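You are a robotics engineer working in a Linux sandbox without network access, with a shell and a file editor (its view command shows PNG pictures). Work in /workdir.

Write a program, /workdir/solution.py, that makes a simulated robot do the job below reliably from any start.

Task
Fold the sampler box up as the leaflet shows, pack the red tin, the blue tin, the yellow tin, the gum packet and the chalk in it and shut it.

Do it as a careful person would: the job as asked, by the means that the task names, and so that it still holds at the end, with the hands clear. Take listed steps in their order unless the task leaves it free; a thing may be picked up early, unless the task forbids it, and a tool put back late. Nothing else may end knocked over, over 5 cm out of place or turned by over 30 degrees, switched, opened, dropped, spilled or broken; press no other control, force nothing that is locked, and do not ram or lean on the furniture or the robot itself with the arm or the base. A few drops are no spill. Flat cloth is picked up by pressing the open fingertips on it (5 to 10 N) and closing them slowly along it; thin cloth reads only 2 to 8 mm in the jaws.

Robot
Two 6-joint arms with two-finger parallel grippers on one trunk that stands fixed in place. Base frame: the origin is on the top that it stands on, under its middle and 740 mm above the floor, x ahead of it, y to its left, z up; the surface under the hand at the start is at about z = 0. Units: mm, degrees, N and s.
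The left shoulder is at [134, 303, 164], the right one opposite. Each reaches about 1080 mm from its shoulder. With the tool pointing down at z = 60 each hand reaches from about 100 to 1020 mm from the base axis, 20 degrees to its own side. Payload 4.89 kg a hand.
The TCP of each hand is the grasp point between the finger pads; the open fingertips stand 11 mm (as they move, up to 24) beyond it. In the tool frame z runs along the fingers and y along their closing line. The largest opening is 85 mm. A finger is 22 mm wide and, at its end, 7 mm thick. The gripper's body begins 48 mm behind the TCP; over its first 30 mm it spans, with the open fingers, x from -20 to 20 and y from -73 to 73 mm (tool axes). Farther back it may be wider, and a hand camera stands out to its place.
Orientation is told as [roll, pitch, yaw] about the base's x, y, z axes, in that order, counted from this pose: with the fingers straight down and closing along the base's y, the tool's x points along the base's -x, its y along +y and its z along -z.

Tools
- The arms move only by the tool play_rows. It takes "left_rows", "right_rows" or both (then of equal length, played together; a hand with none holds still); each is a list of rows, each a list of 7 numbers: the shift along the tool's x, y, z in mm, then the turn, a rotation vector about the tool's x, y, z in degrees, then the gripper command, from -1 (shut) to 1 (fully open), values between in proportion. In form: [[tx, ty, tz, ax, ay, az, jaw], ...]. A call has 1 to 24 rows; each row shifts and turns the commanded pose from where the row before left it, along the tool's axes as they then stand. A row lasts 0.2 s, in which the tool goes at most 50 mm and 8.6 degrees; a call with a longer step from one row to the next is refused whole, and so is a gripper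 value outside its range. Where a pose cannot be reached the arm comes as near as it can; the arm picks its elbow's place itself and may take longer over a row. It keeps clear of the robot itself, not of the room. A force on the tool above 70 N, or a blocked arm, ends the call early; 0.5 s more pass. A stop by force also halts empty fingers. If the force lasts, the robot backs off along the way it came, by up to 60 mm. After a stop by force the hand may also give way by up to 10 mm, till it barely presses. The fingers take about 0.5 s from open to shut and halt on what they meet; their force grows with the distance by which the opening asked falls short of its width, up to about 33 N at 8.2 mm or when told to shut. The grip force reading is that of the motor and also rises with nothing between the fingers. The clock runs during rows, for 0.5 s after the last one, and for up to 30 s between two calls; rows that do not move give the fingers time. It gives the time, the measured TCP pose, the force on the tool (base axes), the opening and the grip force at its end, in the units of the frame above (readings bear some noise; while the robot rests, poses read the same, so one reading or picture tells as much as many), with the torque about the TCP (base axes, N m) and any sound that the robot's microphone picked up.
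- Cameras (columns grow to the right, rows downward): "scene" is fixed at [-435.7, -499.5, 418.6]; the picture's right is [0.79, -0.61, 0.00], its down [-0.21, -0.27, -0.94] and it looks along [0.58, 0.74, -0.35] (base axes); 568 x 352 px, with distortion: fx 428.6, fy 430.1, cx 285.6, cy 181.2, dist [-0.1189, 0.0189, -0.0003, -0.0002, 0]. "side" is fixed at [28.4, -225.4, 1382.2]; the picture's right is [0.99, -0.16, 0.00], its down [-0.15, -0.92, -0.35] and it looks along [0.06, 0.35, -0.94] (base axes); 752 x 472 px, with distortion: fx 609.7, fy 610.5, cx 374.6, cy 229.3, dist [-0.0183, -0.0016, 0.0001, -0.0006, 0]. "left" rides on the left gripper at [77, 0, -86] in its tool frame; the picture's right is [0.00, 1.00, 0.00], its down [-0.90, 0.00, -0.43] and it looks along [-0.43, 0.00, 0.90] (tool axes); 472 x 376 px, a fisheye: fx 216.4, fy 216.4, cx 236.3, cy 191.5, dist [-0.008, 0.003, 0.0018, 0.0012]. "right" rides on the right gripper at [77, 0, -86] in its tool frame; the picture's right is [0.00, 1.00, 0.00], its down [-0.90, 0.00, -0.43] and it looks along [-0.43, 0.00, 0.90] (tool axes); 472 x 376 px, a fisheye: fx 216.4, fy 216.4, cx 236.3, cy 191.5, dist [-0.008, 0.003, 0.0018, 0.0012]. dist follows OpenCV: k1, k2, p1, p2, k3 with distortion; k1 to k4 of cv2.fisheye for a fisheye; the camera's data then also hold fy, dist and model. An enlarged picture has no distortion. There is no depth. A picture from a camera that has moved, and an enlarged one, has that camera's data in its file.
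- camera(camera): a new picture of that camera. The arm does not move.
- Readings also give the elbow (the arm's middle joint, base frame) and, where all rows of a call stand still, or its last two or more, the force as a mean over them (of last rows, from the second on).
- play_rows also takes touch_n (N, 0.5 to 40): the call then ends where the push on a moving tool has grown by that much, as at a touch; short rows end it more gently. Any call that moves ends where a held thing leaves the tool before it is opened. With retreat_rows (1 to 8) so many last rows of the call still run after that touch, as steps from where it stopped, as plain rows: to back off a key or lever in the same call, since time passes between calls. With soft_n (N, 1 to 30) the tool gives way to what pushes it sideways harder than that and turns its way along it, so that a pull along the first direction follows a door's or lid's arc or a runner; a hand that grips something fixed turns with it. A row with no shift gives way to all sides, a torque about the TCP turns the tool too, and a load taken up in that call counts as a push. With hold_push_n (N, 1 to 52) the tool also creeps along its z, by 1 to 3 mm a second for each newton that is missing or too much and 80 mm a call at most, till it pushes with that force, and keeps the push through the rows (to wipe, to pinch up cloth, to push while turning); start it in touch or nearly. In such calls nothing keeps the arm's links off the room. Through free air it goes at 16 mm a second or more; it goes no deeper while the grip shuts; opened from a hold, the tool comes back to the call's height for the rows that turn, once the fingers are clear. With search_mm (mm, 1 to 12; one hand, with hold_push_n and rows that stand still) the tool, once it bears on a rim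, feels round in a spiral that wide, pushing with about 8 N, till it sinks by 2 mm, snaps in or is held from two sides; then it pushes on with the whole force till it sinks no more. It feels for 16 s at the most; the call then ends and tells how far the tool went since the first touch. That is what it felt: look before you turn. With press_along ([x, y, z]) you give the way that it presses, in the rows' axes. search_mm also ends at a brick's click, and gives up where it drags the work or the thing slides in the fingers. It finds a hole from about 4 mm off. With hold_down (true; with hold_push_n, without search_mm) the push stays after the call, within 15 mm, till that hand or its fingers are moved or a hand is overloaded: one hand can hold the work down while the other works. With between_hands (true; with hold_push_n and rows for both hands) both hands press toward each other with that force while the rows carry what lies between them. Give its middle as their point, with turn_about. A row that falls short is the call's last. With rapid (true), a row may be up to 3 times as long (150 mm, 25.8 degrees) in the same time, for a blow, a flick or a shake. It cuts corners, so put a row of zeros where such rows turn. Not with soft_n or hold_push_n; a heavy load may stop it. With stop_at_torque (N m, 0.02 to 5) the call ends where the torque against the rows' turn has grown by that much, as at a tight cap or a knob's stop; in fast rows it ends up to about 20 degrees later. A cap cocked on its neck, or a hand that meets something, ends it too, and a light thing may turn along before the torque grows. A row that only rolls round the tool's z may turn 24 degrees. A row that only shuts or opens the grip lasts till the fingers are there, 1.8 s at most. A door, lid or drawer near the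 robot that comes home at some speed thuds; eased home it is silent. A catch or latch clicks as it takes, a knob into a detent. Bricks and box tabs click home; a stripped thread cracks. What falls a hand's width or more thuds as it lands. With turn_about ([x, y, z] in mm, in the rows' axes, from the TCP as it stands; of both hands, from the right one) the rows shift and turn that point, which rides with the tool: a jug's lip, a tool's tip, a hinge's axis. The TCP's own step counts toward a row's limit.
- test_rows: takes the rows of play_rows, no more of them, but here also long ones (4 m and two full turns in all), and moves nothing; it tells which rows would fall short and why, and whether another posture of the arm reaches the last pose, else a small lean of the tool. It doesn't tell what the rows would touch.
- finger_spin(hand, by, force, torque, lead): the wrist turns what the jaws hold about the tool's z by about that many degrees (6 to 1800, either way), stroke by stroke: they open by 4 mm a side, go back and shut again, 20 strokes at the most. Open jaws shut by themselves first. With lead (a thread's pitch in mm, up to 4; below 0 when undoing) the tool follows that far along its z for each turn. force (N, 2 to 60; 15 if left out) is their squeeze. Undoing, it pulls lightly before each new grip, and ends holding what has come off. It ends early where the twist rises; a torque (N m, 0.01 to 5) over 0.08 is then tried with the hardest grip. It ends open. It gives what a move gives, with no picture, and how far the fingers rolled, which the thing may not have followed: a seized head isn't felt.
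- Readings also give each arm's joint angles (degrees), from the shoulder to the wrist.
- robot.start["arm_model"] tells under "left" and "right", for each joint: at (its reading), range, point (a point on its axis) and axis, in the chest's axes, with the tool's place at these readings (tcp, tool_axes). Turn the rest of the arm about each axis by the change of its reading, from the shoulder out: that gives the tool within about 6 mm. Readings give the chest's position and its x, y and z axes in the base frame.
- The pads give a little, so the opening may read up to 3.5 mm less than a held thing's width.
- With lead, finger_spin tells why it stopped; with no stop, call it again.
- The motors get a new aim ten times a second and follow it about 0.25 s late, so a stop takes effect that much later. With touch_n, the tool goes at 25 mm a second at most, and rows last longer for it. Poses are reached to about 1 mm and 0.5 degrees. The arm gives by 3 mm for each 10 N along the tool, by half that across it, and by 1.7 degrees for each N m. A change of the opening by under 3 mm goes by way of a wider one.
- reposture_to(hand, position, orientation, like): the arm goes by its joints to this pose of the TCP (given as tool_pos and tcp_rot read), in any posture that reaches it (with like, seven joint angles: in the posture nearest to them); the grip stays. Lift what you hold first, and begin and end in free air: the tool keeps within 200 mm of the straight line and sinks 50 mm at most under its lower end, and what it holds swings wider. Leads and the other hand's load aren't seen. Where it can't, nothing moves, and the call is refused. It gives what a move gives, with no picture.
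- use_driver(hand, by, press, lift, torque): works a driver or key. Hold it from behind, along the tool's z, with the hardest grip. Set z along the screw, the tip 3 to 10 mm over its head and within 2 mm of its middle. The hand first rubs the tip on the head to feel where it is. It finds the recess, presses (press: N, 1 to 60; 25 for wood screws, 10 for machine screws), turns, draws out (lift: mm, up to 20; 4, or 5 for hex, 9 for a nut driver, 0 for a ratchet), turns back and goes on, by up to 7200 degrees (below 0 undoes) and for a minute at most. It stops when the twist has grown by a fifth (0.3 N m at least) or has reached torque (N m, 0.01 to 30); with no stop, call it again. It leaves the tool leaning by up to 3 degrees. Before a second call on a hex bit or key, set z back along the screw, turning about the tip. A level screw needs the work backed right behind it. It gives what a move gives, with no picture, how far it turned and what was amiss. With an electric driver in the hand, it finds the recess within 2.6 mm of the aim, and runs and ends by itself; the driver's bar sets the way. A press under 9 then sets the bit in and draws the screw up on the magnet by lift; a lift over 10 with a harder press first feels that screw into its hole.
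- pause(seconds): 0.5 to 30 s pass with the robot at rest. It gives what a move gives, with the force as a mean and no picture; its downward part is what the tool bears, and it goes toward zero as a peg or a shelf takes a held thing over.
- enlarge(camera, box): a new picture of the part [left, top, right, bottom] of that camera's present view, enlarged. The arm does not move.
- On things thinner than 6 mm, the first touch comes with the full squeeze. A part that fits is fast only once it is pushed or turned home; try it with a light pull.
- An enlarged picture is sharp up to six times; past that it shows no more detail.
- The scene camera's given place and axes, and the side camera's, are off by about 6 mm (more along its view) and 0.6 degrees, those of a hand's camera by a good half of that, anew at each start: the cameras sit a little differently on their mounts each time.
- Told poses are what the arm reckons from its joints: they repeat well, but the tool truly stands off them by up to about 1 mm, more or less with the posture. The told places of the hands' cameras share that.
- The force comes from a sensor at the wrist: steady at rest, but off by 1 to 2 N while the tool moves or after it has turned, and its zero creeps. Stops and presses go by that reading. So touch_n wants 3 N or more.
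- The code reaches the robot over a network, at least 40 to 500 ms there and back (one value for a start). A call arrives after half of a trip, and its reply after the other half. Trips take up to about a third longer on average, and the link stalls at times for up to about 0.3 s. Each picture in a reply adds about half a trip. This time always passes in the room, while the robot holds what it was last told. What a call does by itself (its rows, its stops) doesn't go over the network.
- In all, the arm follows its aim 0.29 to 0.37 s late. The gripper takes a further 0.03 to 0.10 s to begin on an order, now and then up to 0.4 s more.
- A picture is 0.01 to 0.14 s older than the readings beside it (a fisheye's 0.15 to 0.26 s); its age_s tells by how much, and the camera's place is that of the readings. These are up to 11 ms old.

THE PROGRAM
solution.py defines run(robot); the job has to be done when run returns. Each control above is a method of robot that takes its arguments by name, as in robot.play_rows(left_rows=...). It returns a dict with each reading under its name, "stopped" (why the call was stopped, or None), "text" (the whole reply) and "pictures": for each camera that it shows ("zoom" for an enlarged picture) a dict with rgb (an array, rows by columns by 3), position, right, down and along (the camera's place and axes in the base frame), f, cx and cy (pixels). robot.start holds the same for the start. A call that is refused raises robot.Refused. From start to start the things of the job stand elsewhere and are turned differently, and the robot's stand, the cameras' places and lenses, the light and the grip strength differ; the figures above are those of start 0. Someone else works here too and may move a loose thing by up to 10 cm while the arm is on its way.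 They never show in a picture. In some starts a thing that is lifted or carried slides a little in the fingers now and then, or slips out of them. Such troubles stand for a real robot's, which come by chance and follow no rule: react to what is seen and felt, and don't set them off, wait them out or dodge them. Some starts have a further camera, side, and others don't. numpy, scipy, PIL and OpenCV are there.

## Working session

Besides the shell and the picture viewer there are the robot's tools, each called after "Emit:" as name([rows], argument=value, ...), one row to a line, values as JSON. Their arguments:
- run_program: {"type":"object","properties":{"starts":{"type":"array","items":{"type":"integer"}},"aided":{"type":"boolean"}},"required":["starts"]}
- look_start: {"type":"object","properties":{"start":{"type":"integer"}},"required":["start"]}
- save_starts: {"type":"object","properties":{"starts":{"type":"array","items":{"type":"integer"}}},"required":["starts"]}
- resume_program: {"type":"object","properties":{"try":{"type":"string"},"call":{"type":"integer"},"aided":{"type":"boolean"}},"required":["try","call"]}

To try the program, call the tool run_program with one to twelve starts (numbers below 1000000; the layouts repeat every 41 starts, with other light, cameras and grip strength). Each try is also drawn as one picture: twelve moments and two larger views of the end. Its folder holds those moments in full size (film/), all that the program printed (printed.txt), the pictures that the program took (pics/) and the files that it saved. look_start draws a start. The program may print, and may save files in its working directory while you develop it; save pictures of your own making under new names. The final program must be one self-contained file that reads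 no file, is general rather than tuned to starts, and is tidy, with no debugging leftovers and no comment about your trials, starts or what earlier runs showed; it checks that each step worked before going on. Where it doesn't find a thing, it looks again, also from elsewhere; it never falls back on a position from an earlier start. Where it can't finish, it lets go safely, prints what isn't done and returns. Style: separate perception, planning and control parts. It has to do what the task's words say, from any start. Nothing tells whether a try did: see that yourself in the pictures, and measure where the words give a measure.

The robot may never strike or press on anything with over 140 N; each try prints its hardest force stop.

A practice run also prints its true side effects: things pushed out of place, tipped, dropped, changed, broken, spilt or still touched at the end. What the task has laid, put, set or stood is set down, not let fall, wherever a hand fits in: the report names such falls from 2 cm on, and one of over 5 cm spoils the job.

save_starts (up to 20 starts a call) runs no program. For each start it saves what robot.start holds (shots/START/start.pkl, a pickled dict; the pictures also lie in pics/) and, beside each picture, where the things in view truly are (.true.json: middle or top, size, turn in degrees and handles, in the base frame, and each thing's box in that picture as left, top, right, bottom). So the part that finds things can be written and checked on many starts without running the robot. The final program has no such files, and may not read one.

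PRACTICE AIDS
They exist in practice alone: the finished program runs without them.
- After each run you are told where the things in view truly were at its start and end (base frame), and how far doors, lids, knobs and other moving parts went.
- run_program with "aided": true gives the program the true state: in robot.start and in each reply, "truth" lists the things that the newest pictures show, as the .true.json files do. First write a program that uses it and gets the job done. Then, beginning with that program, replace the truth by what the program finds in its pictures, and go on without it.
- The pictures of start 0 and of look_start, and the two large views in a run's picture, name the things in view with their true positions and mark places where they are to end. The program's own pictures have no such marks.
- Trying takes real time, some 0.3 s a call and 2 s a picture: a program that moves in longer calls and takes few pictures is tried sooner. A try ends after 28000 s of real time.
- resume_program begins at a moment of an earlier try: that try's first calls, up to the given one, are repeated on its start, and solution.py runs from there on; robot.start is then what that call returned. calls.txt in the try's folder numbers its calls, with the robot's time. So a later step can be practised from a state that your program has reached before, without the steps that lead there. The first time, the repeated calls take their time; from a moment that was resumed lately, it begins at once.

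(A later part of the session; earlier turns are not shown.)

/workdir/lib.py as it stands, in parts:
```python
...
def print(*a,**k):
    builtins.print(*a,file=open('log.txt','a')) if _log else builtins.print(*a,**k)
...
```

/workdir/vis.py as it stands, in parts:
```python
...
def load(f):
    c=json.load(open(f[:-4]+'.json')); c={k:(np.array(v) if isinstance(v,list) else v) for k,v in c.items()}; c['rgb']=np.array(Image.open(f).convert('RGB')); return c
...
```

```bash
cd /workdir && cat src/c_plan.py src/c_strokes.py
```

```text
# ----------------------------------------------------------------------------
# Planning: the arms as capsules, and ways through free air
# ----------------------------------------------------------------------------

SHOULDER = {"left": np.array([60.0, 420, 164]), "right": np.array([60.0, -420, 164])}
MIRROR = {"left": -1, "right": 1}
JOINT_RANGE = np.array([[-170, 170], [-95, 112], [2, 159], [-66, 273], [15, 165], [-175, 175]])
MM_PER_DEGREE = np.array([3, 3, 7, 3, 3, 2])
# Foot, shoulder, upper arm, elbow, forearm, three wrist links, knuckles, two fingers, camera.
LINK_RADIUS = np.array([85, 85, 80, 55, 38, 40, 40, 40, 18, 13, 13, 20.0])
MAST = np.array([[[0, 0, 0], [0, 0, 40]], [[-85, 0, 85], [45, 0, 85]], [[0, 0, 90], [-220, 0, 1000]]], float)
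MAST_RADIUS = np.array([52, 27, 21.0])
# Where the hands wait: clear of each other, with both cameras on the work.
STANDBY = {"left": tip_at([-130, 230, 235], tool_axes(270)), "right": tip_at([180, 170, 235], tool_axes(90))}
ASIDE = {"left": tip_at([-250, 230, 235], tool_axes(270, 15, 180)), "right": tip_at([280, 60, 260], tool_axes(90))}


def stack(poses):
    return Pose(*(np.array(part, float) for part in zip(*poses)))


def joints(hand, pose):
    """Inverse kinematics (elbow up) of one pose or of a stack of poses."""
    side, z = MIRROR[hand], pose.R[..., 2]
    wrist = pose.p - 242 * z - SHOULDER[hand]
    swing = np.arctan2(wrist[..., 1], wrist[..., 0])
    swing = swing - side * np.arcsin(np.minimum(134 / np.hypot(wrist[..., 0], wrist[..., 1]), 1))
    out = np.stack([np.cos(swing), np.sin(swing), 0 * swing], -1)
    pitch = np.arctan2(dot(z, out), z[..., 2]) - np.pi / 2
    stub = out * np.sin(pitch)[..., None] + Z * np.cos(pitch)[..., None]
    far, high = dot(wrist - 100 * stub, out), (wrist - 100 * stub)[..., 2]
    elbow = np.arccos(np.clip((far ** 2 + high ** 2 - 425 ** 2 - 392 ** 2) / (2 * 425 * 392), -1, 1))
    lift = np.arctan2(far, high) - np.arctan2(392 * np.sin(elbow), 425 + 392 * np.cos(elbow))
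    bend = np.arccos(np.clip(side * dot(z, np.cross(Z, out)), -1, 1))
    roll = side * np.arctan2(dot(pose.R[..., 0], np.cross(stub, z)), -dot(pose.R[..., 0], stub))
    q = wrap(np.degrees(np.stack([side * swing, lift, elbow, lift + elbow + np.pi / 2 - pitch, bend, roll], -1)))
    q[..., 3] = wrap(q[..., 3] - 103) + 103
    return q


def links(hand, q, gap=0):
    """Forward kinematics: the tool's pose and the end points of the links' capsules."""
    side, origin = MIRROR[hand], SHOULDER[hand]
    swing, lift, elbow, nod, bend, roll = np.radians(np.moveaxis(q, -1, 0))[..., None]
    out = X * np.cos(swing) + side * Y * np.sin(swing)
    across = side * np.cross(Z, out)
    upper, fore, stub, ahead = (out * np.sin(a) + Z * np.cos(a) for a in
                                (lift, lift + elbow, lift + elbow - nod + np.pi / 2, lift + elbow - nod + np.pi))
    shoulder, knee = origin + 138 * across, origin + 7 * across + 425 * upper
    wrist1 = knee + 392 * fore
    wrist2 = wrist1 + 127 * across
    wrist3 = wrist2 + 100 * stub
    z = across * np.cos(bend) + ahead * np.sin(bend)
    x = np.cross(stub, z) * np.sin(side * roll) - stub * np.cos(roll)
    y = np.cross(z, x)
    tcp, half = wrist3 + 242 * z, np.asarray(gap)[..., None] / 2
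    ends = [(origin - 130 * Z + 0 * x, origin + 20 * Z + 0 * x), (shoulder - 100 * across, shoulder + 20 * across),
            (shoulder, shoulder + 400 * upper), (knee + 20 * across, knee + 140 * across), (knee + 10 * fore, wrist1),
            (wrist1 - 20 * across, wrist1 + 120 * across), (wrist2 - 20 * stub, wrist3), (wrist3 - 20 * z, tcp - 100 * z),
            (tcp - (48 + 0.15 * half) * y - 66 * z, tcp + (48 + 0.15 * half) * y - 66 * z),
            (tcp + (half + 14) * y - 24 * z, tcp + (half + 3) * y + 12 * z),
            (tcp - (half + 14) * y - 24 * z, tcp - (half + 3) * y + 12 * z),
            (tcp + 40 * x - 115 * z, tcp + 82 * x - 98 * z)]
    return Pose(tcp, np.stack([x, y, z], -1), gap), np.stack([np.stack(pair, -2) for pair in ends], -3)


def between_arms(first, second):
    return least_gap(first, LINK_RADIUS, second, LINK_RADIUS)


def leeway(hand, q, gap=0):
    """How far one arm is from its joints' ends, itself, the mast and the table; and its capsules."""
    body, r = links(hand, q, gap)[1], LINK_RADIUS
    bulk = [5, 6, 7, 11]
    margins = [
        (np.minimum(q - JOINT_RANGE[:, 0], JOINT_RANGE[:, 1] - q) * MM_PER_DEGREE).min(-1),
        least_gap(body[..., :3, :, :], r[:3], body[..., 5:, :, :], r[5:]),
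        least_gap(body[..., 4:5, :, :], r[4:5], body[..., 8:, :, :], r[8:]),
        least_gap(body[..., 2:, :, :], r[2:], MAST, MAST_RADIUS),
        (body[..., 2].min(-1) - r)[..., bulk].min(-1),
    ]
    return np.min(margins, 0), body


def free_way(hand, start, goal, other, apart, floor, hurdles=None):
    """Poses that take a hand from start to goal above `floor` and clear of everything, or None."""
    other_body = links(OTHER[hand], joints(OTHER[hand], other), other.gap)[1]
    gap = max(start.gap, goal.gap)

    def room(q):
        margin, body = leeway(hand, q, gap)
        margin = np.minimum(margin, between_arms(body, other_body))
        x, y, z = np.moveaxis(body[..., 4:, :, :], -1, 0)
        over_things = z + 28 - np.where((y > -110) & ((y < 480) | (x > 240)), floor, 170)
        off_leaflet = np.maximum(0.82 * (345 + 0.7 * z - x), z - 265)
        margin = np.minimum(margin, (np.minimum(over_things, off_leaflet).min(-1) - LINK_RADIUS[4:]).min(-1))
        if hurdles is not None:
            margin = np.minimum(margin, least_gap(body[..., 4:, :, :], LINK_RADIUS[4:], hurdles, np.zeros(len(hurdles))))
        return margin

    ends = joints(hand, stack([start, goal]))
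    at_ends = room(ends)
    if between_arms(links(hand, ends[1], goal.gap)[1], other_body) < apart:
        return None

    def passable(q):
        near = np.abs(q[:, None] - ends).max(-1)
        return room(q) >= np.minimum(28, (at_ends - 4 + 0.4 * near).min(-1))

    def line(a, b, stride):
        return np.linspace(a, b, int(np.abs(b - a).max() / stride) + 2)

    chance = np.random.RandomState(0)
    for count in (0, 40, 160):
        spread = np.array([25, 15, 20, 25, 25, 30]) * chance.uniform(0.1, 0.6 + count / 100, (count, 1))
        vias = ends[0] + chance.rand(count, 1) * (ends[1] - ends[0]) + chance.randn(count, 6) * spread
        nodes = np.vstack([ends, vias[passable(vias)]]) if count else ends
        length = np.linalg.norm((nodes[:, None] - nodes) * [2, 2, 2, 1, 1, 0.7], axis=-1)
        queue, reached = [(0, 0, [0])], set()
        while queue:
            _, gone, way = heapq.heappop(queue)
            if way[-1] in reached or (len(way) > 1 and not passable(line(*nodes[way[-2:]], 2.5)).all()):
                continue
            if way[-1] == 1:
                q = np.vstack([line(nodes[a], nodes[b], 0.5)[1:] for a, b in zip(way, way[1:])])
                return thinned(start, links(hand, q, goal.gap)[0]) + [goal]
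            reached.add(way[-1])
            for node in set(range(len(nodes))) - reached:
                farther = gone + length[way[-1], node]
                heapq.heappush(queue, (farther + 1.5 * length[node, 1], farther, way + [node]))
    return None


def thinned(start, dense):
    """Of a dense stack of poses, those that lie about one row apart."""
    kept = [start]
    for p, axes in zip(dense.p, dense.R):
        if np.linalg.norm(p - kept[-1].p) > 34 or np.trace(kept[-1].R.T @ axes) < 1 + 2 * cos(6.8):
            kept.append(Pose(p, axes, dense.gap))
    return kept[1:]


def roomiest(place, hand, strokes, holds=None):
    """Choose among strokes of one hand, and holds of the other, given in the box's frame.

    Earlier ones are preferred while they have ample room. Gives the room and the indices.
    """
    ample = 35
    work = stack([stack([s[i] for i in np.linspace(0, len(s) - 1, 7).astype(int)]) for s in strokes])
    work_room, work_body = leeway(hand, joints(hand, place.pose(work)), work.gap)
    work_room = np.minimum(work_room.min(1), ample)
    if holds is None:
        return work_room.max(), work_room.argmax(), None
    hold = stack([stack(h) for h in holds])
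    hold_room, hold_body = leeway(OTHER[hand], joints(OTHER[hand], place.pose(hold)), hold.gap)
    hold_room = np.minimum(hold_room.min(1), ample)
    best, promise = (-np.inf, 0, 0), work_room.copy()
    for _ in range(10):
        i = promise.argmax()
        rivals = np.flatnonzero(hold_room > best[0])
        if work_room[i] <= best[0] or not len(rivals):
            break
        room = between_arms(work_body[i][:, None], hold_body[rivals, -1][None]).min(0)
        room = np.minimum(np.minimum(room, hold_room[rivals]), work_room[i])
        if room.max() > best[0]:
            best = (room.max(), i, rivals[room.argmax()])
            promise = np.minimum(work_room, between_arms(work_body, hold_body[best[2], -1]).min(1))
        work_room[i] = -np.inf
        promise[work_room <= best[0]] = -np.inf
    return best



def box_room(points, things):
    """How far points of the box are from the left arm's foot, the mast and the board under the things."""
    along = MAST[:, 1] - MAST[:, 0]
    offset = points[..., None, :] - MAST[:, 0]
    offset -= along * np.clip(dot(offset, along) / dot(along, along), 0, 1)[..., None]
    mast = (np.linalg.norm(offset, axis=-1) - [36, 27, 21]).min(-1)
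    foot = np.linalg.norm((points - SHOULDER["left"])[..., :2], axis=-1) - 108
    board = [np.linalg.norm((points - thing)[..., :2], axis=-1) - 48 for thing in things]
    return np.min([mast, foot] + board, 0).min(-1)


def raised_points(angles):
    edges = skeleton(angles, PANELS)
    points = np.linspace(edges[:, 0], edges[:, 1], 4, endpoint=False).reshape(-1, 3)
    return points[points[:, 2] > CARD]


SPOTS = np.stack(np.meshgrid(np.arange(-60, 126, 5.0), np.arange(130, 256, 5.0), 0), -1).reshape(-1, 3)


def box_route(box, goal, things):
    """Places through which the box slides and turns to `goal`, with as much room as may be."""
    points = raised_points(box.angles)
    yaws = np.linspace(box.place.yaw, goal.yaw, max(int(abs(goal.yaw - box.place.yaw) / 3), 8))[1:-1]
    stride = ((SPOTS[:, None] - SPOTS) ** 2).sum(-1)
    cost, came_from = ((SPOTS - box.place.point([0, 0, 0])) ** 2).sum(-1), []
    for yaw in yaws:
        cost = cost + 25 * np.maximum(12 - box_room(SPOTS[:, None] + Place(0, 0, yaw).along(points), things), 0) ** 2
        if yaw != yaws[-1]:
            came_from.append((cost + stride).argmin(1))
            cost = (cost + stride).min(1)
    way = [(cost + ((SPOTS - goal.point([0, 0, 0])) ** 2).sum(-1)).argmin()]
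    for earlier in came_from[::-1]:
        way.insert(0, earlier[way[0]])
    return [Place(*SPOTS[i, :2], yaw) for i, yaw in zip(way, yaws)] + [goal]


def place_for_first_side(place, edge, things):
    """The nearest place, at the blank's own turn, where its first side and the finger that lifts it have room."""
    sweep = np.vstack([raised_points({("side", 1): angle}) for angle in (15, 50, 90, 120, 148)] + [[[160, 0, 5]]])
    room = np.minimum(box_room(SPOTS[:, None] + place.along(sweep), things), SPOTS[:, 0] - edge - 30)
    way = np.linalg.norm(SPOTS - place.point([0, 0, 0]), axis=-1)
    worth = np.minimum(room, 14) - 0.02 * way - 0.1 * np.maximum(SPOTS[:, 0] - 50, 0)
    return Place(*SPOTS[worth.argmax(), :2], place.yaw)


def viewpoints(hand, target):
    """Poses from which a hand's camera sees the target from several sides and heights."""
    toward = {"left": 200, "right": 0}[hand]
    poses = [tip_at(target + out * bearing(toward) + height * Z, tool_axes(toward + yaw, lean, toward))
             for yaw, height, out, lean in ((0, 220, 90, 20), (45, 115, 60, 25), (110, 125, 50, 20), (180, 220, 40, 15))]
    return [pose for pose in poses if leeway(hand, joints(hand, pose))[0] > 20]


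# ----------------------------------------------------------------------------
# Planning: the strokes that fold the card, in the box's frame
# ----------------------------------------------------------------------------

HOVER = 75
# The end of the shut fingers, in tool axes from the middle of their tips.
FINGER_CORNERS = np.array([[x * HALF_FINGER, y * half, z] for x in (1, -1) for y in (1, -1)
                           for half, z in ((6.5, 0), (12.5, -6))])


class Crease(namedtuple("Crease", "u v out width")):
    """A crease that lies on the table: its middle, the bearing of its panel and that panel's width."""

    def point(self, radius, angle, along=0, under=0):
        """A point at `radius` from the crease, `under` behind the middle of the panel raised by `angle`."""
        out = bearing(self.out)
        return (np.array([self.u, self.v, 1.5]) + along * bearing(self.out + 90)
                + (radius * cos(angle) + under * sin(angle)) * out + (radius * sin(angle) - under * cos(angle)) * Z)


SIDES = {s: Crease(81.3 * s, 0, 90 - 90 * s, 47.7) for s in (1, -1)}
WINGS = {s: Crease(77.4 * s, -218, 90 - 90 * s, 37.6) for s in (1, -1)}
FLAP = Crease(0, -283.1, 270, 37.9)
FRONT = Crease(0, 81.8, 90, 100.2)
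BACK = Crease(0, -81.8, 270, 201.3)


def holds_at(points, leans=(0, 15, 30, 40)):
    """Ways to press on the card with the shut fingers: each a pose above it and one in touch."""
    holds = []
    for lean, point, toward, flip in itertools.product(leans, points, range(0, 360, 20), (0, 180)):
        if flip == 0 or lean == 15:
            touch = tip_at([*point, 3], tool_axes(toward + flip, lean, toward), x=bool(lean) * -cos(flip) * HALF_FINGER)
            holds.append([shifted(touch, HOVER * Z), touch])
    return holds


def lifting_course(crease, start, end, along=0):
    """Where the edge of a finger goes that bears on a panel's edge, takes it up and pushes it on to `end`."""
    points = []
    for angle in np.linspace(start, end, int((end - start) * crease.width / 230) + 2):
        bite = np.interp(angle, [0, 20, 55, 80], [4, 7, 8, 11])
        points.append(crease.point(crease.width - bite, angle, along, np.interp(angle, [0, 60], [2.5, 1.5])))
    beside = points[0] + 12 * bearing(crease.out)
    return [beside + (HOVER - beside[2]) * Z, beside] + points


def lifting_strokes(crease, start, end, places, tilts):
    """The ways to go that course with the side of the shut fingers."""
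    strokes = []
    for tilt, along, flip in itertools.product(tilts, places, (180, 0)):
        axes = turn(bearing(crease.out), tilt) @ tool_axes(crease.out + flip)
        strokes.append([tip_at(point, axes, x=cos(flip) * HALF_FINGER)
                        for point in lifting_course(crease, start, end, along)])
    return strokes


def ear_strokes(side, end, angle):
    """The shut fingers sweep an ear round its upright crease, at its foot so that the side wall does not tip."""
    strokes = []
    for lean, aside, flip in itertools.product((15, 22, 30, 8), (15, 30, 0, 45, -15), (0, 180)):
        if flip and lean > 15:
            continue
        toward = end * (90 - side * aside)
        axes, poses = tool_axes(toward + flip, lean, toward), []
        outline = FINGER_CORNERS @ axes.T
        foot = np.array([side * 81.3, end * 78.3, 6 - outline[:, 2].min()])
        for a in np.linspace(-25, angle, 19):
            along, face = np.array([-side * sin(a), end * cos(a), 0]), np.array([side * cos(a), end * sin(a), 0])
            poses.append(tip_at(foot + 41 * along + (1.5 - (outline @ face).min()) * face, axes))
        strokes.append([shifted(poses[0], 65 * Z + 8 * side * X)] + poses)
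    return strokes


def on_inner_wall(radius, angle):
    """A point on the outer face of the inner wall, rolled by `angle` over the top of the upright front wall."""
    return np.array([0, 81.8 - 5.9 * sin(angle / 2) - radius * sin(angle) + 1.5 * cos(angle),
                     50.4 + 5.9 * cos(angle / 2) + radius * cos(angle) + 1.5 * sin(angle)])


def front_stroke():
    """Raise the front wall by the edge of the inner wall, then lay the inner wall over."""
    points = lifting_course(FRONT, 0, 90) + [on_inner_wall(np.interp(a, [0, 72], [34, 41]), a) for a in range(12, 73, 10)]
    leans = np.interp(range(len(points)), [20, len(points) - 3], [0, 18])
    return [tip_at(point, tool_axes(270, lean, 90), x=-HALF_FINGER) for point, lean in zip(points, leans)]


def straddling_stroke():
    """From the end of the front stroke: turn the jaws across the wall, go down over it and pinch it flat."""
    top = on_inner_wall(41, 85)[2]
    course = ((48, top, 0, 0), (68, top, 42, 0), (67, 47, 40, 0), (66, 42, 37, 0), (68, 34, 32, 0), (71, 24, 26, 0),
              (73, 16, 23, 0), (73, 7, 24, 0), (75, 8, 20, 0), (77, 9, 14, 2), (78.8, 10, 0, 4), (78.8, 10, 0, 0))
    return ([tip_at([0, 52, top], tool_axes(270))]
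            + [tip_at([0, v, z], tool_axes(180, lean, 90), gap) for v, z, gap, lean in course])


def side_grips():
    return [tip_at([82.5, v, 24], tool_axes(yaw, lean, 90), 34)
            for lean in (0, 15, 22, 28) for v in (0, 30) for yaw in (90, 270)]


def front_grips():
    return [tip_at([u, 78.8, 24], tool_axes(yaw), 34) for u in (0, 30, 50) for yaw in (180, 0)]


def packing_strokes(kind, sighting, place):
    """Ways to take a thing and set it in its slot: above it, on it, above the slot, in the slot.

    A hand that leans reaches farther; the thing stays level, for the lean is about the jaws' closing line.
    """
    strokes = []
    turns = (90, 75, 105) if kind.length == kind.width else (wrap(sighting.yaw - 90, 180) + 90,)
    for lean, yaw, flip in itertools.product((0, 10, 20, 30, 38, 45), turns, (0, 180)):
        if 42 * sin(lean) / cos(lean) + 20 / cos(lean) > 76 - kind.slot[0]:
            continue
        grip = tip_at([9 * sin(lean), 0, 4 + HALF_FINGER * sin(lean)], tool_axes(flip, lean, 180), kind.width)
        take = shifted(Place(0, 0, yaw).pose(grip), sighting.foot)
        put = place.pose(shifted(Place(0, 0, 180).pose(grip), [*kind.slot, CARD]))
        strokes.append([shifted(take, 70 * Z), take, shifted(put, 70 * Z), put])
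    return strokes


def on_lid(back, lid, along, inward, u=0):
    """A point `along` the lid from its crease and `inward` of it, for these angles of back wall and lid."""
    return np.array([u, -81.8 - 48.8 * cos(back) - along * cos(back + lid) + inward * sin(back + lid),
                     1.5 + 48.8 * sin(back) + along * sin(back + lid) + inward * cos(back + lid)])


def raising_strokes():
    """A slanting finger gets under the lid where it juts over the table's edge, and raises it with the back wall."""
    strokes = []
    for last, toward in itertools.product((35, 45, 55), (270, 285, 300)):
        course = [(BACK.point(176, a), np.interp(a, [0, 90], [60, last])) for a in range(-12, 91, 6)]
        course += [(on_lid(90, a, 127, -1.5), last) for a in range(6, 37, 6)]
        poses = [tip_at(point, tool_axes(toward, lean, toward), x=HALF_FINGER) for point, lean in course]
        strokes.append([shifted(poses[0], 130 * Z - 50 * Y), shifted(poses[0], -50 * Y)] + poses)
    return strokes


def raising_holds():
    """Pressing on the floor so far forward that the flap does not meet the hand."""
    touch = tip_at([0, 36, CARD], tool_axes(270, 28, 90), x=HALF_FINGER)
    return [[shifted(touch, HOVER * Z), touch]]


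def tucking_angles(back, lid):
    """Angles of back wall and lid until the wings are well inside.

    The lid's crease is bent from the outset, for then the push goes down and the box does not slide.
    """
    knots = np.array([(back, lid), (back + 4, 36), (70, 37), (90, 38), (90, 54), (90, 69)])
    return np.vstack([knots[0]] + [np.linspace(a, b, 4)[1:] for a, b in zip(knots, knots[1:])])


def tucking_strokes(side, back, lid, wing):
    """The long edge of a fingertip bears on a wing's edge, presses it in past square and takes the lid down by it."""
    def beside(fold, off):
        return on_lid(back, lid, 108, 37.6 * sin(fold) - 12, side * (78.9 + 37.6 * cos(fold) + off))

    course = [beside(wing, 10)] + [beside(fold, 0) for fold in np.linspace(wing, 90, 4)]
    course += [on_lid(*angles, 108, 25, side * 73) for angles in tucking_angles(back, lid)]
    strokes = []
    for lean, pitch, spin in itertools.product((50, 58, 44), (-10, 5, -25), (90, 270)):
        axes = turn(-X, pitch) @ turn(Y, side * lean) @ tool_axes(spin)
        outline = FINGER_CORNERS @ axes.T
        lead = outline[(side * outline[:, 0] + 0.1 * outline[:, 1]).argmin()]
        strokes.append([tip_at(point - lead, axes) for point in course])
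    return strokes


def shutting_strokes(lid):
    """A fingertip on top of the lid takes it down from this angle."""
    course = [on_lid(90, angle, 118, -1.5, 10) for angle in np.linspace(lid - 8, 88, 14)]
    return [[tip_at(point, tool_axes(yaw, 15, 0), x=-cos(yaw) * HALF_FINGER) for point in [course[0] + 50 * Z] + course]
            for yaw in (0, 180)]
```

```bash
cd /workdir && cat src/d_ctrl.py; echo ------; cat src/e_job.py; echo ------; cat src/dbg.py; echo ------; cat src/main.py; echo ------; cat dry.py; cat L.sh; ls src
```

```text
# ----------------------------------------------------------------------------
# Control
# ----------------------------------------------------------------------------

class Arms:
    """Moves the hands along poses in the base frame and keeps track of what they were told."""

    def __init__(self, robot):
        self.robot = robot
        self.reading = robot.start
        self.aim = {hand: self.measured(hand) for hand in HANDS}
        self.tare = {hand: np.zeros(3) for hand in HANDS}
        self.floor = 65
        self.hurdles = None

    def measured(self, hand):
        axes = Rotation.from_euler("xyz", self.reading[hand + "_tcp_rot"], degrees=True).as_matrix() @ FINGERS_DOWN
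        return Pose(np.array(self.reading[hand + "_tool_pos"], float), axes,
                    min(self.reading[hand + "_finger_gap"], WIDEST))

    def force(self, hand):
        return np.array(self.reading[hand + "_ft_force"]) - self.tare[hand]

    def rebase(self, hand):
        self.aim[hand] = self.measured(hand)._replace(gap=self.aim[hand].gap)

    def rows(self, stations, step, swing):
        """Yield (a row for each hand, their poses after it, the number of stations passed)."""
        here = dict(self.aim)
        for done, goals in enumerate(stations):
            moves = {hand: np.r_[goal.p - here[hand].p,
                                 Rotation.from_matrix(here[hand].R.T @ goal.R).as_rotvec(degrees=True),
                                 goal.gap - here[hand].gap] for hand, goal in goals.items()}
            count = 1 + int(max(max(np.linalg.norm(m[:3]) / step, np.linalg.norm(m[3:6]) / swing) for m in moves.values()))
            for i in range(count):
                row = {}
                for hand, move in moves.items():
                    (p, axes, gap), part = here[hand], move / count
                    row[hand] = np.r_[axes.T @ part[:3], part[3:6], np.clip(2 * (gap + part[6]) / WIDEST - 1, -1, 1)].tolist()
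                    here[hand] = Pose(p + part[:3], axes @ turn(part[3:6], 1), gap + part[6])
                yield row, dict(here), done + (i == count - 1)

    def together(self, courses, step=46, swing=8.4):
        """Take the hands through their poses side by side, `step` mm and `swing` degrees a row at the most."""
        stations = [dict(zip(courses, poses)) for poses in zip(*courses.values())]
        while stations:
            rows, passed, done = zip(*itertools.islice(self.rows(stations, step, swing), 24))
            self.reading = self.robot.play_rows(**{hand + "_rows": [row[hand] for row in rows] for hand in courses})
            off = [max(np.linalg.norm(self.measured(hand).p - poses[hand].p) for hand in courses) for poses in passed]
            stopped = self.reading["stopped"] or (off[-1] > 25 and "the aim was not reached")
            if not stopped:
                self.aim, stations = passed[-1], stations[done[-1]:]
                continue
            for hand in courses:
                self.rebase(hand)
            if "left the tool" not in stopped:
                raise Trouble("a move was stopped: " + stopped)
            stations = stations[done[np.argmin(off)]:]

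    def follow(self, hand, poses, step=46, swing=8.4):
        self.together({hand: poses}, step, swing)

    def settle(self, hand, pose):
        """In free air, take out what is left between the told pose and the reached one, and zero the force."""
        for _ in range(3):
            if np.linalg.norm(self.measured(hand).p - pose.p) < 0.4:
                break
            self.rebase(hand)
            self.follow(hand, [pose])
        self.reading = self.robot.pause(seconds=0.5)
        self.tare[hand] = np.array(self.reading[hand + "_ft_force"])

    def shift(self, hand, by, step=46):
        self.follow(hand, [shifted(self.aim[hand], by)], step)

    def jaws(self, hand, gap):
        self.follow(hand, [self.aim[hand]._replace(gap=gap)] * 2)

    def wait(self, seconds):
        self.reading = self.robot.pause(seconds=seconds)

    def press(self, hand, direction, newtons, reach):
        """Advance until the hand pushes with that force. Tells whether it did within `reach`."""
        gone = 0
        while gone < reach:
            missing = newtons + self.force(hand) @ direction
            if missing < 0.15 * newtons:
                return True
            stride = np.clip(missing / 4.5, 0.7, 7)
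            self.shift(hand, direction * stride, 3)
            gone += stride
        return False

    def bring(self, **goals):
        """Take one hand or both through free air; a hand that is in the way steps aside."""
        plans = [[(hand, goals[hand]) for hand in order] for order in itertools.permutations(goals)]
        for hand in HANDS:
            plans.append([(hand, STANDBY[hand]._replace(gap=self.aim[hand].gap))]
                         + [(h, goals[h]) for h in (OTHER[hand], hand) if h in goals])
        if len(goals) == 1:
            plans = plans[:1]
        for apart, plan in itertools.product((28, 18, 8), plans):
            at, ways = dict(self.aim), []
            for hand, goal in plan:
                ways.append(free_way(hand, at[hand], goal, at[OTHER[hand]], apart, self.floor, self.hurdles))
                if ways[-1] is None:
                    break
                at[hand] = goal
            else:
                for (hand, _), way in zip(plan, ways):
                    self.rebase(hand)
                    self.follow(hand, way)
                return
        raise Trouble("no free way for the hands")


------
class Job:
    def __init__(self, robot):
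        self.robot=robot
        self.arms = Arms(robot)
        self.holder=None
        self.place=None
    def look(self,tag=''):
        self.robot.truth(tag); self.place=self.robot.place()
    def release(self):
        if self.holder:
            self.arms.shift(self.holder,12*Z,4); self.arms.shift(self.holder,72*Z); self.holder=None
    def set_up(self, hand, strokes, holds, newtons):
        arms=self.arms; place=self.place
        room,i,j=roomiest(place,hand,strokes,holds); log('room',round(room),i,j)
        stroke=[place.pose(p) for p in strokes[i]]; above,touch=[place.pose(p) for p in holds[j]]
        self.release()
        h=OTHER[hand]
        arms.bring(**{h:above,hand:stroke[0]})
        near=shifted(touch,6*Z); arms.follow(h,[near]); arms.settle(h,near)
        arms.press(h,-Z,newtons,30); self.holder=h; say(arms,h,place,'hold')
        return stroke
    def lift(self,hand,crease,stroke):
        arms=self.arms; out=self.place.along(bearing(crease.out))
        beside=shifted(stroke[1],11*out); near=shifted(beside,7*Z)
        arms.follow(hand,[near]); arms.settle(hand,near)
        arms.follow(hand,[shifted(beside,.5*Z)],4)
        arms.follow(hand,[stroke[1]],3); say(arms,hand,self.place,'bite')
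        arms.follow(hand,stroke[2:8],4); say(arms,hand,self.place,'up')
        arms.follow(hand,stroke[8:],5); say(arms,hand,self.place,'end')
    def fold_over(self,hand,crease,end,places,holds,tilts=(0,)):
        arms=self.arms
        stroke=self.set_up(hand,lifting_strokes(crease,end,places,tilts),holds,35)
        self.lift(hand,crease,stroke)
        arms.wait(5)
        back=stroke[:len(stroke)//2:-1]
        arms.follow(hand,back[::2],12)
        arms.shift(hand,8*self.place.along(bearing(crease.out))); arms.shift(hand,45*Z)
    def side(self,s):
        self.fold_over('right' if s>0 else 'left',Crease(81.3*s,0,90-90*s,47.7),148,(0,-45,45),holds_at([(s*u,v) for u in(10,-15) for v in(0,-55,55)]))
    def ear(self,s,e,angle):
        arms=self.arms; hand='right' if e>0 else 'left'
        stroke=self.set_up(hand,ear_strokes(s,e,angle),holds_at([(-s*15,-e*15)],(0,15,30)),20)
        arms.follow(hand,stroke[1:2]); arms.settle(hand,stroke[1])
        arms.follow(hand,stroke[2:],14); arms.wait(5); say(arms,hand,self.place,'ear')
        arms.follow(hand,stroke[:9:-1],14); arms.shift(hand,68*Z)
    def carry(self,hand,grips,*goals):
        arms=self.arms; goal=goals[-1]; route=[self.place]+[Place(*p) for a,b in zip((self.place,)+goals,goals) for p in np.linspace(a,b,int(abs(a[2]-b[2])/5)+2)[1:]]
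        strokes=[[self.place.pose(shifted(g,55*Z))]+[p.pose(g) for p in route] for g in grips]
        room,i,_=roomiest(Place(0,0,0),hand,strokes); log('carry room',room,i); s=strokes[i]
        self.release()
        arms.bring(**{OTHER[hand]:STANDBY[OTHER[hand]],hand:s[0]})
        arms.follow(hand,s[1:2]); arms.settle(hand,s[1]); arms.jaws(hand,0); say(arms,hand,self.place,'grip')
        arms.follow(hand,[p._replace(gap=0) for p in s[2:]],15,5); arms.jaws(hand,s[0].gap); arms.shift(hand,55*Z)
        self.place=Place(*goal)
    def front(self):
        arms=self.arms; hand='right'
        stroke=self.set_up(hand,[front_stroke()],holds_at([(0,-10),(0,-30),(30,-20)],(15,22,30)),35)
        self.lift(hand,FRONT,stroke[:-7]); self.robot.truth('risen',['left'])
        arms.follow(hand,stroke[-7:],8); say(arms,hand,self.place,'over'); self.robot.truth('over',['left'])
        self.release(); arms.bring(left=STANDBY['left'])
        self.roll()
    def roll(self):
        arms=self.arms; hand='right'
        S=straddling_strokes(); room,i,_=roomiest(self.place,hand,S[:1]); log('room',room,i)
        for p in S[i]:
            arms.follow(hand,[self.place.pose(p)],4); say(arms,hand,self.place); self.robot.truth('',['right'])
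        for v,g in((76,15),(78,10),(78.8,0)):
            arms.follow(hand,[self.place.pose(tip_at([0,v,16],p.R,g))]*2); say(arms,hand,self.place); self.robot.truth('',['right'])
        arms.jaws(hand,30); self.robot.truth('open',['right']); arms.shift(hand,70*Z)
------

# ---- debugging harness
import builtins, time
np.set_printoptions(suppress=True,precision=1,linewidth=200)
LOG=[]
def log(*a):
    if LOG: builtins.print(*a,file=open('log.txt','a'))
    else: builtins.print(*a)
class Spy:
    def __init__(s,r): s.r=r; s.start=r.start; s.Refused=r.Refused; s.T={}; s.n=0; s.items=[]; s.note(r.start)
    def note(s,r):
        s.seen={}
        for t in r.get('truth',[]):
            s.T[t['name'].replace('sampler box ','')]=t
            if t['name'].startswith('sampler') and 'inside' not in t['name']: s.seen[t['name'][12:]]=t.get('now',(t.get('centre'),wrap(t.get('yaw',0)-180),t.get('tilt')))
    def __getattr__(s,k):
        def f(**kw):
            r=getattr(s.r,k)(**kw); s.n+=1; s.last=r
            if k in('camera','enlarge'): s.note(r)
            elif k=='play_rows':
                extra=[l for l in r['text'].split('\n') if l and not l.startswith(('left_','right_','chest','clock','left joints','right joints'))]
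                if extra: log('   !!',s.n,[e[:200] for e in extra])
            return r
        return f
    def truth(s,tag='',cams=('right','left')):
        seen={}
        for c in cams: s.camera(camera=c); seen.update(s.seen)
        log('T',s.n,tag,' '.join(f'{a}={b}' for a,b in {''.join(w[0] for w in k.split()) if ' ' in k else k:v for k,v in sorted(seen.items()) if k=='' or abs(v)>.9}.items()))
    def place(s):
        t=s.T['sampler box']; return Place(*t['centre'][:2],wrap(t['yaw']-180))
    def zoom(s,cam,pt,half=150):
        c=s.camera(camera=cam)['pictures'][cam] if cam not in CAMS else CAMS[cam]; CAMS[cam]=c
        d=np.array(pt,float)-c['position']; z=d@c['along']
        u=c['cx']+c['f']*(d@c['right'])/z; v=c['cy']+c['f']*(d@c['down'])/z; k=c['f']*half/z
        s.enlarge(camera=cam,box=[int(max(0,u-k)),int(max(0,v-k*.63)),int(u+k),int(v+k*.63)])
CAMS={}
def say(arms,h,place,tag=''):
    m=arms.measured(h); B=turn(Z,place.yaw)
    log('  ',arms.robot.n,tag,h[0],'tip',place.local(m.p+m.R[:,2]*tip_reach(m.gap)),'err',(m.p-arms.aim[h].p)@B,'F',arms.force(h)@B,'gap',m.gap)
def run(robot):
    LOG.append(1); CAMS.update(robot.start.get('pictures',{}))
    try: main(Spy(robot))
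    except Exception:
        import traceback; log(traceback.format_exc()[-900:])
------
def tuck(robot,j):
    arms=j.arms; robot.truth('',('right','left','scene','side')); T_=robot.T
    b,l=T_['back wall']['now'],T_['lid']['now']
    A={**{k:90 for k in PANELS},'back':b,'lid':l,('wing',1):52,('wing',-1):52}
    arms.hurdles=j.place.point(skeleton(A,['lid','flap',('wing',1),('wing',-1)]))
    st={}
    for h,s in(('right',1),('left',-1)):
        S=tucking_strokes(s,b,l,52); room,i,_=roomiest(j.place,h,S); log(h,room,i); st[h]=[j.place.pose(p) for p in S[i]]
    arms.bring(**{h:shifted(st[h][0],70*Z) for h in HANDS})
    arms.together({h:st[h][:1] for h in HANDS})
    for h in HANDS: arms.settle(h,st[h][0])
    def T(tag=''):
        for h in HANDS: say(arms,h,j.place)
        robot.truth(tag,('right','left','scene'))
    T('ready')
    arms.together({h:st[h][1:6] for h in HANDS},5); T()
    for k in range(6,21,3):
        arms.together({h:st[h][k:k+3] for h in HANDS},6); T()
    arms.together({h:[shifted(st[h][-1],j.place.along([25*s,0,5])),shifted(st[h][-1],j.place.along([30*s,0,60]))] for h,s in(('right',1),('left',-1))},8); T('off')
    arms.wait(5); T()
    robot.zoom('scene',j.place.point([0,0,50]),200)
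def main(robot):
    j=Job(robot); arms=j.arms; j.place=Place(102,208,-8); h='right'
    for k in HANDS: arms.aim[k]=arms.aim[k]._replace(gap=0)
    def T(tag=''):
        for k in HANDS: say(arms,k,j.place)
        robot.truth(tag,('right','left','scene'))
    ax=tool_axes(0,20,0)
    P=lambda b,l: j.place.pose(tip_at(on_lid(b,l,115,-1.5,15),ax,x=-11))
    arms.shift(h,70*Z)
    arms.follow(h,[shifted(P(74,58),50*Z),shifted(P(74,58),10*Z)]); arms.settle(h,arms.aim[h])
    arms.follow(h,[P(74,58),P(72,72),P(70,84),P(70,92)],6); T()
    for b,l in((70,96),(72,98),(76,98),(80,97),(84,95),(86,94),(88,93),(90,92)):
        arms.follow(h,[P(b,l)],4); T()
        if arms.force(h)[2]>12: break
    arms.wait(5); arms.shift(h,60*Z,6); T('off')
    for k in range(3): arms.wait(10); T()
    robot.zoom('scene',j.place.point([0,0,50]),150); robot.zoom('side',j.place.point([0,0,50]),150)
------
import sys,pickle,json,glob
exec(compile(open('solution.py').read(),'solution.py','exec'))
class Mock:
    Refused=Exception
    def __init__(s,n):
        s.start=pickle.load(open(f'shots/{n}/start.pkl','rb')); s.start['truth']=sum((json.load(open(f))['things'] for f in glob.glob(f'shots/{n}/pics/*.true.json')),[])
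        s.d=dict(s.start); s.n=0; s.rows=0
    def play_rows(s,**kw):
        d=s.d; w=(99,); s.n+=1
        for i in range(len(kw.get('left_rows') or kw.get('right_rows'))):
            C={}; s.rows+=1
            for h in HANDS:
                p=np.array(d[h+'_tool_pos']);R=Rotation.from_euler('xyz',d[h+'_tcp_rot'],degrees=True).as_matrix()@FINGERS_DOWN
                if h+'_rows' in kw:
                    r=kw[h+'_rows'][i]; assert np.linalg.norm(r[:3])<=50 and np.linalg.norm(r[3:6])<=8.6
                    p=p+R@r[:3]; R=R@Rotation.from_rotvec(r[3:6],degrees=True).as_matrix(); d[h+'_finger_gap']=(r[6]+1)*42.5
                d[h+'_tool_pos']=p; d[h+'_tcp_rot']=Rotation.from_matrix(R@FINGERS_DOWN).as_euler('xyz',degrees=True)
                low=p[2]+R[2,2]*tip_reach(d[h+'_finger_gap'])-11*abs(R[2,0]); d[h+'_ft_force']=np.array([0,0,3.5*max(0,3-low)])
                m,C[h]=leeway(h,joints(h,Pose(p,R,0)),d[h+'_finger_gap']); w=min(w,(round(m),h))
            w=min(w,(round(between_arms(*C.values())),'both'))
        if w[0]<13: print('TIGHT',s.n,w)
        d['text']='';d['stopped']=None; return dict(d)
    def __getattr__(s,k): return lambda **kw: dict(s.d)
Job.look=lambda s,*a:None
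say=lambda *a:None; Spy.truth=lambda *a,**k:None
m=Mock(int(sys.argv[1])); sp=Spy(m)
if len(sys.argv)>2: Spy.place=lambda s:Place(*map(float,sys.argv[2:5]))
t=time.time(); main(sp); print('calls',m.n,'rows',m.rows,'cpu',time.time()-t)
#!/bin/sh
d=$(ls -d /workdir/runs/* | tail -1); echo $d; cut -c1-${1:-200} $d/log.txt
a_geom.py
b_1model.py
b_2see.py
b_3things.py
c_plan.py
c_strokes.py
d_ctrl.py
dbg.py
e_job.py
main.py
```

```bash
cd /workdir; cat pl.py; cat vis.py | head -60; nproc; free -g; ls runs | tail -5; ls runs/030* ; python3 -c "
import json,glob
for f in glob.glob('shots/0/pics/*right*.true.json'):
    d=json.load(open(f))
    for t in d['things']: print(t)
"
```

```text
import glob
src=''.join(open(f).read() for f in ['src/a_geom.py']+sorted(glob.glob('src/b_*.py'))+['src/c_plan.py','src/c_strokes.py','src/d_ctrl.py']); exec(src)
np.set_printoptions(suppress=True,precision=1,linewidth=200)
NAMES=['base','sh','up','el','fore','w1','w2','w3','kn','f1','f2','cam']
def why(place,hand,stroke,hold):
    W=place.pose(stack(stroke));H=place.pose(hold[-1]); a,A=leeway(hand,joints(hand,W),W.gap); b,B=leeway(OTHER[hand],joints(OTHER[hand],H),H.gap)
    w=min((round(float(least_gap(A[k,i:i+1],LINK_RADIUS[i:i+1],B[j:j+1],LINK_RADIUS[j:j+1]))),k,NAMES[i],NAMES[j]) for k in range(0,len(A),3) for i in range(12) for j in range(12))
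    return round(a.min()),round(b),w
import vis,time,pickle
from PIL import Image
def viewof(f,gap=0):
    c=vis.load(f); h='left' if 'left' in f else 'right'
    A=np.array([c['right'],c['down'],c['along']]); T=np.array([[0,1,0],[-.904,0,-.4276],[-.4276,0,.904]]); R=A.T@T
    p=Pose(c['position']-R@[77,0,-86],R,gap); B=links(h,joints(h,p),gap)[1]
    return View(h,c,np.zeros(6),(np.vstack([B[:11],MAST]),np.r_[LINK_RADIUS[:11],MAST_RADIUS]))
def draw(box,view,k=1.5,reach=2):
    im=cv2.resize(np.uint8(view.rgb),None,fx=k,fy=k,interpolation=cv2.INTER_CUBIC)
    p,a,s=seen_rim(box,view)
    for q in view.pixels(p[s]): cv2.circle(im,tuple(int(v) for v in np.round((q+.5)*k-.5)),0,(255,0,255),-1)
    for q in outline_marks(box,view,reach)[1]: cv2.circle(im,tuple(int(v) for v in np.round((q+.5)*k-.5)),1,(255,255,0),-1)
    return im
def show(ims,n=3,f='m.png'):
    while len(ims)%n: ims=ims+[ims[0]*0]
    Image.fromarray(np.vstack([np.hstack(ims[i:i+n]) for i in range(0,len(ims),n)])).save(f)
def fmt(box): return str(np.array(box.place).round(1))+' '+' '.join(f"{k if isinstance(k,str) else k[0][0]+''.join('+-'[i<0] for i in k[1:])}={v:.1f}" for k,v in box.angles.items())
import numpy as np, cv2, json
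from PIL import Image
def load(f):
    c=json.load(open(f[:-4]+'.json')); c={k:(np.array(v) if isinstance(v,list) else v) for k,v in c.items()}; c['rgb']=np.array(Image.open(f).convert('RGB')); return c
def project(c,P):
    d=np.asarray(P,float)-c['position']; x=d@c['right']; y=d@c['down']; z=d@c['along']; m=c.get('model')
    if m=='fisheye':
        r=np.hypot(x,y)+1e-9; t=np.arctan2(r,z); k=c['dist']; s=t*(1+k[0]*t**2+k[1]*t**4+k[2]*t**6+k[3]*t**8)/r; x,y=x*s,y*s
    else:
        z=np.maximum(z,1e-3); x,y=x/z,y/z
        if m=='radial':
            k=c['dist']; r=x*x+y*y; s=1+k[0]*r+k[1]*r*r+k[4]*r**3
            x,y=x*s+2*k[2]*x*y+k[3]*(r+2*x*x),y*s+k[2]*(r+2*y*y)+2*k[3]*x*y
    return np.stack([c['cx']+c['f']*x,c['cy']+c.get('fy',c['f'])*y],-1)
def rect(c,o,eu,ev,ur,vr,k,grid=10):
    u=np.arange(ur[0],ur[1],1/k);v=np.arange(vr[0],vr[1],1/k);U,V=np.meshgrid(u,v)
    m=project(c,np.array(o)+U[...,None]*np.array(eu)+V[...,None]*np.array(ev)).astype(np.float32)
    im=cv2.remap(c['rgb'],m[...,0],m[...,1],cv2.INTER_LINEAR)
    if grid:
        g=im.copy()
        for a in range(-1000,1000,grid):
            col=(255,0,0) if a%(5*grid)==0 else (255,255,255)
            x=int(round((a-ur[0])*k));y=int(round((a-vr[0])*k))
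            cv2.line(g,(x,0),(x,9999),col,1);cv2.line(g,(0,y),(9999,y),col,1)
        im=cv2.addWeighted(im,.75,g,.25,0)
        for a in range(-1000,1000,5*grid):
            cv2.putText(im,str(a),(int((a-ur[0])*k),12),0,.4,(255,255,0));cv2.putText(im,str(a),(0,int((a-vr[0])*k)),0,.4,(255,255,0))
    return im
2
               total        used        free      shared  buff/cache   available
Mem:               3           0           3           0           0           3
Swap:              0           0           0
028_start0
029_start0
030_start0
031_start0
032_start0
calls.txt
film
film.png
log.txt
pics
printed.txt
solution.py
{'name': 'sampler box', 'centre': [72.0, 183.0, 2.0], 'size': [163.0, 163.0, 3.0], 'yaw': 174.0, 'tilt': 0, 'foot_top_z': [0.0, 3.0], 'box': [254, -54, 390, 42]}
{'name': 'tin', 'centre': [316.0, 402.0, 18.0], 'size': [39.0, 39.0, 18.0], 'yaw': -114.0, 'tilt': 0, 'foot_top_z': [9.0, 27.0], 'box': [398, 109, 420, 135]}
{'name': 'sampler box inside', 'top': [71.0, 182.0, 3.0], 'size': [136.0, 126.0], 'yaw': 174.0}
{'name': 'tin', 'centre': [306.0, 333.0, 18.0], 'size': [39.0, 39.0, 18.0], 'yaw': -99.0, 'tilt': 0, 'foot_top_z': [9.0, 27.0], 'box': [374, 99, 398, 125]}
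{'name': 'tin', 'centre': [295.0, 264.0, 18.0], 'size': [39.0, 39.0, 18.0], 'yaw': -84.0, 'tilt': 0, 'foot_top_z': [9.0, 27.0], 'box': [344, 86, 371, 114]}
{'name': 'gum packet', 'centre': [284.0, 188.0, 18.0], 'size': [52.0, 32.0, 18.0], 'yaw': -99.0, 'tilt': 0, 'foot_top_z': [9.0, 27.0], 'box': [298, 73, 339, 102]}
{'name': 'chalk', 'centre': [271.0, 105.0, 18.0], 'size': [52.0, 32.0, 18.0], 'yaw': -99.0, 'tilt': 0, 'foot_top_z': [9.0, 27.0], 'box': [250, 62, 289, 89]}
{'name': 'leaflet', 'centre': [520.0, 219.0, 133.0], 'size': [420.0, 193.0, 265.0], 'yaw': -99.0, 'tilt': 0, 'foot_top_z': [0.0, 265.0], 'box': [180, 148, 456, 363]}
{'name': 'order board', 'centre': [294.0, 254.0, 7.0], 'size': [400.0, 80.0, 14.0], 'yaw': -99.0, 'tilt': 0, 'foot_top_z': [0.0, 14.0], 'box': [232, 47, 432, 149]}
{'name': 'sampler box left back ear', 'centre': [165.0, 67.0, 2.0], 'handles': [[153.0, 48.0, 2.0]], 'moves': 'turns', 'axis': [-0.99, 0.11, 0.0], 'pivot': [169.0, 94.0, 2.0], 'now': 0.0, 'shut_open': [90.0, 0.0], 'box': [225, 4, 264, 30]}
{'name': 'sampler box left side', 'centre': [177.0, 172.0, 2.0], 'moves': 'turns', 'axis': [-0.11, -0.99, 0.0], 'pivot': [153.0, 174.0, 2.0], 'now': 0.0, 'shut_open': [90.0, 0.0], 'box': [256, 6, 357, 55]}
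{'name': 'sampler box left lid wing', 'centre': [144.0, -35.0, 2.0], 'handles': [[156.0, -48.0, 2.0]], 'moves': 'turns', 'axis': [-0.11, -0.99, 0.0], 'pivot': [126.0, -30.0, 2.0], 'now': 0.0, 'shut_open': [90.0, 0.0], 'box': [138, -7, 227, 29]}
{'name': 'tube socket', 'centre': [359.0, -230.0, 21.0], 'size': [32.0, 32.0, 42.0], 'yaw': -90.0, 'tilt': 0, 'foot_top_z': [0.0, 42.0], 'box': [73, 128, 99, 150]}
{'name': 'yoke', 'centre': [284.0, -222.0, 16.0], 'size': [136.0, 48.0, 8.0], 'yaw': -90.0, 'tilt': 0, 'foot_top_z': [12.0, 20.0], 'box': [55, 78, 122, 119]}
{'name': 'empty paint tube', 'centre': [189.0, -198.0, 45.0], 'size': [20.0, 20.0, 82.0], 'yaw': -90.0, 'tilt': 0, 'foot_top_z': [4.0, 86.0], 'box': [58, 26, 101, 64]}
{'name': 'sampler box left front ear', 'centre': [188.0, 279.0, 2.0], 'handles': [[181.0, 302.0, 2.0]], 'moves': 'turns', 'axis': [0.99, -0.11, 0.0], 'pivot': [186.0, 250.0, 2.0], 'now': -0.0, 'shut_open': [90.0, 0.0], 'box': [340, 28, 383, 63]}
```

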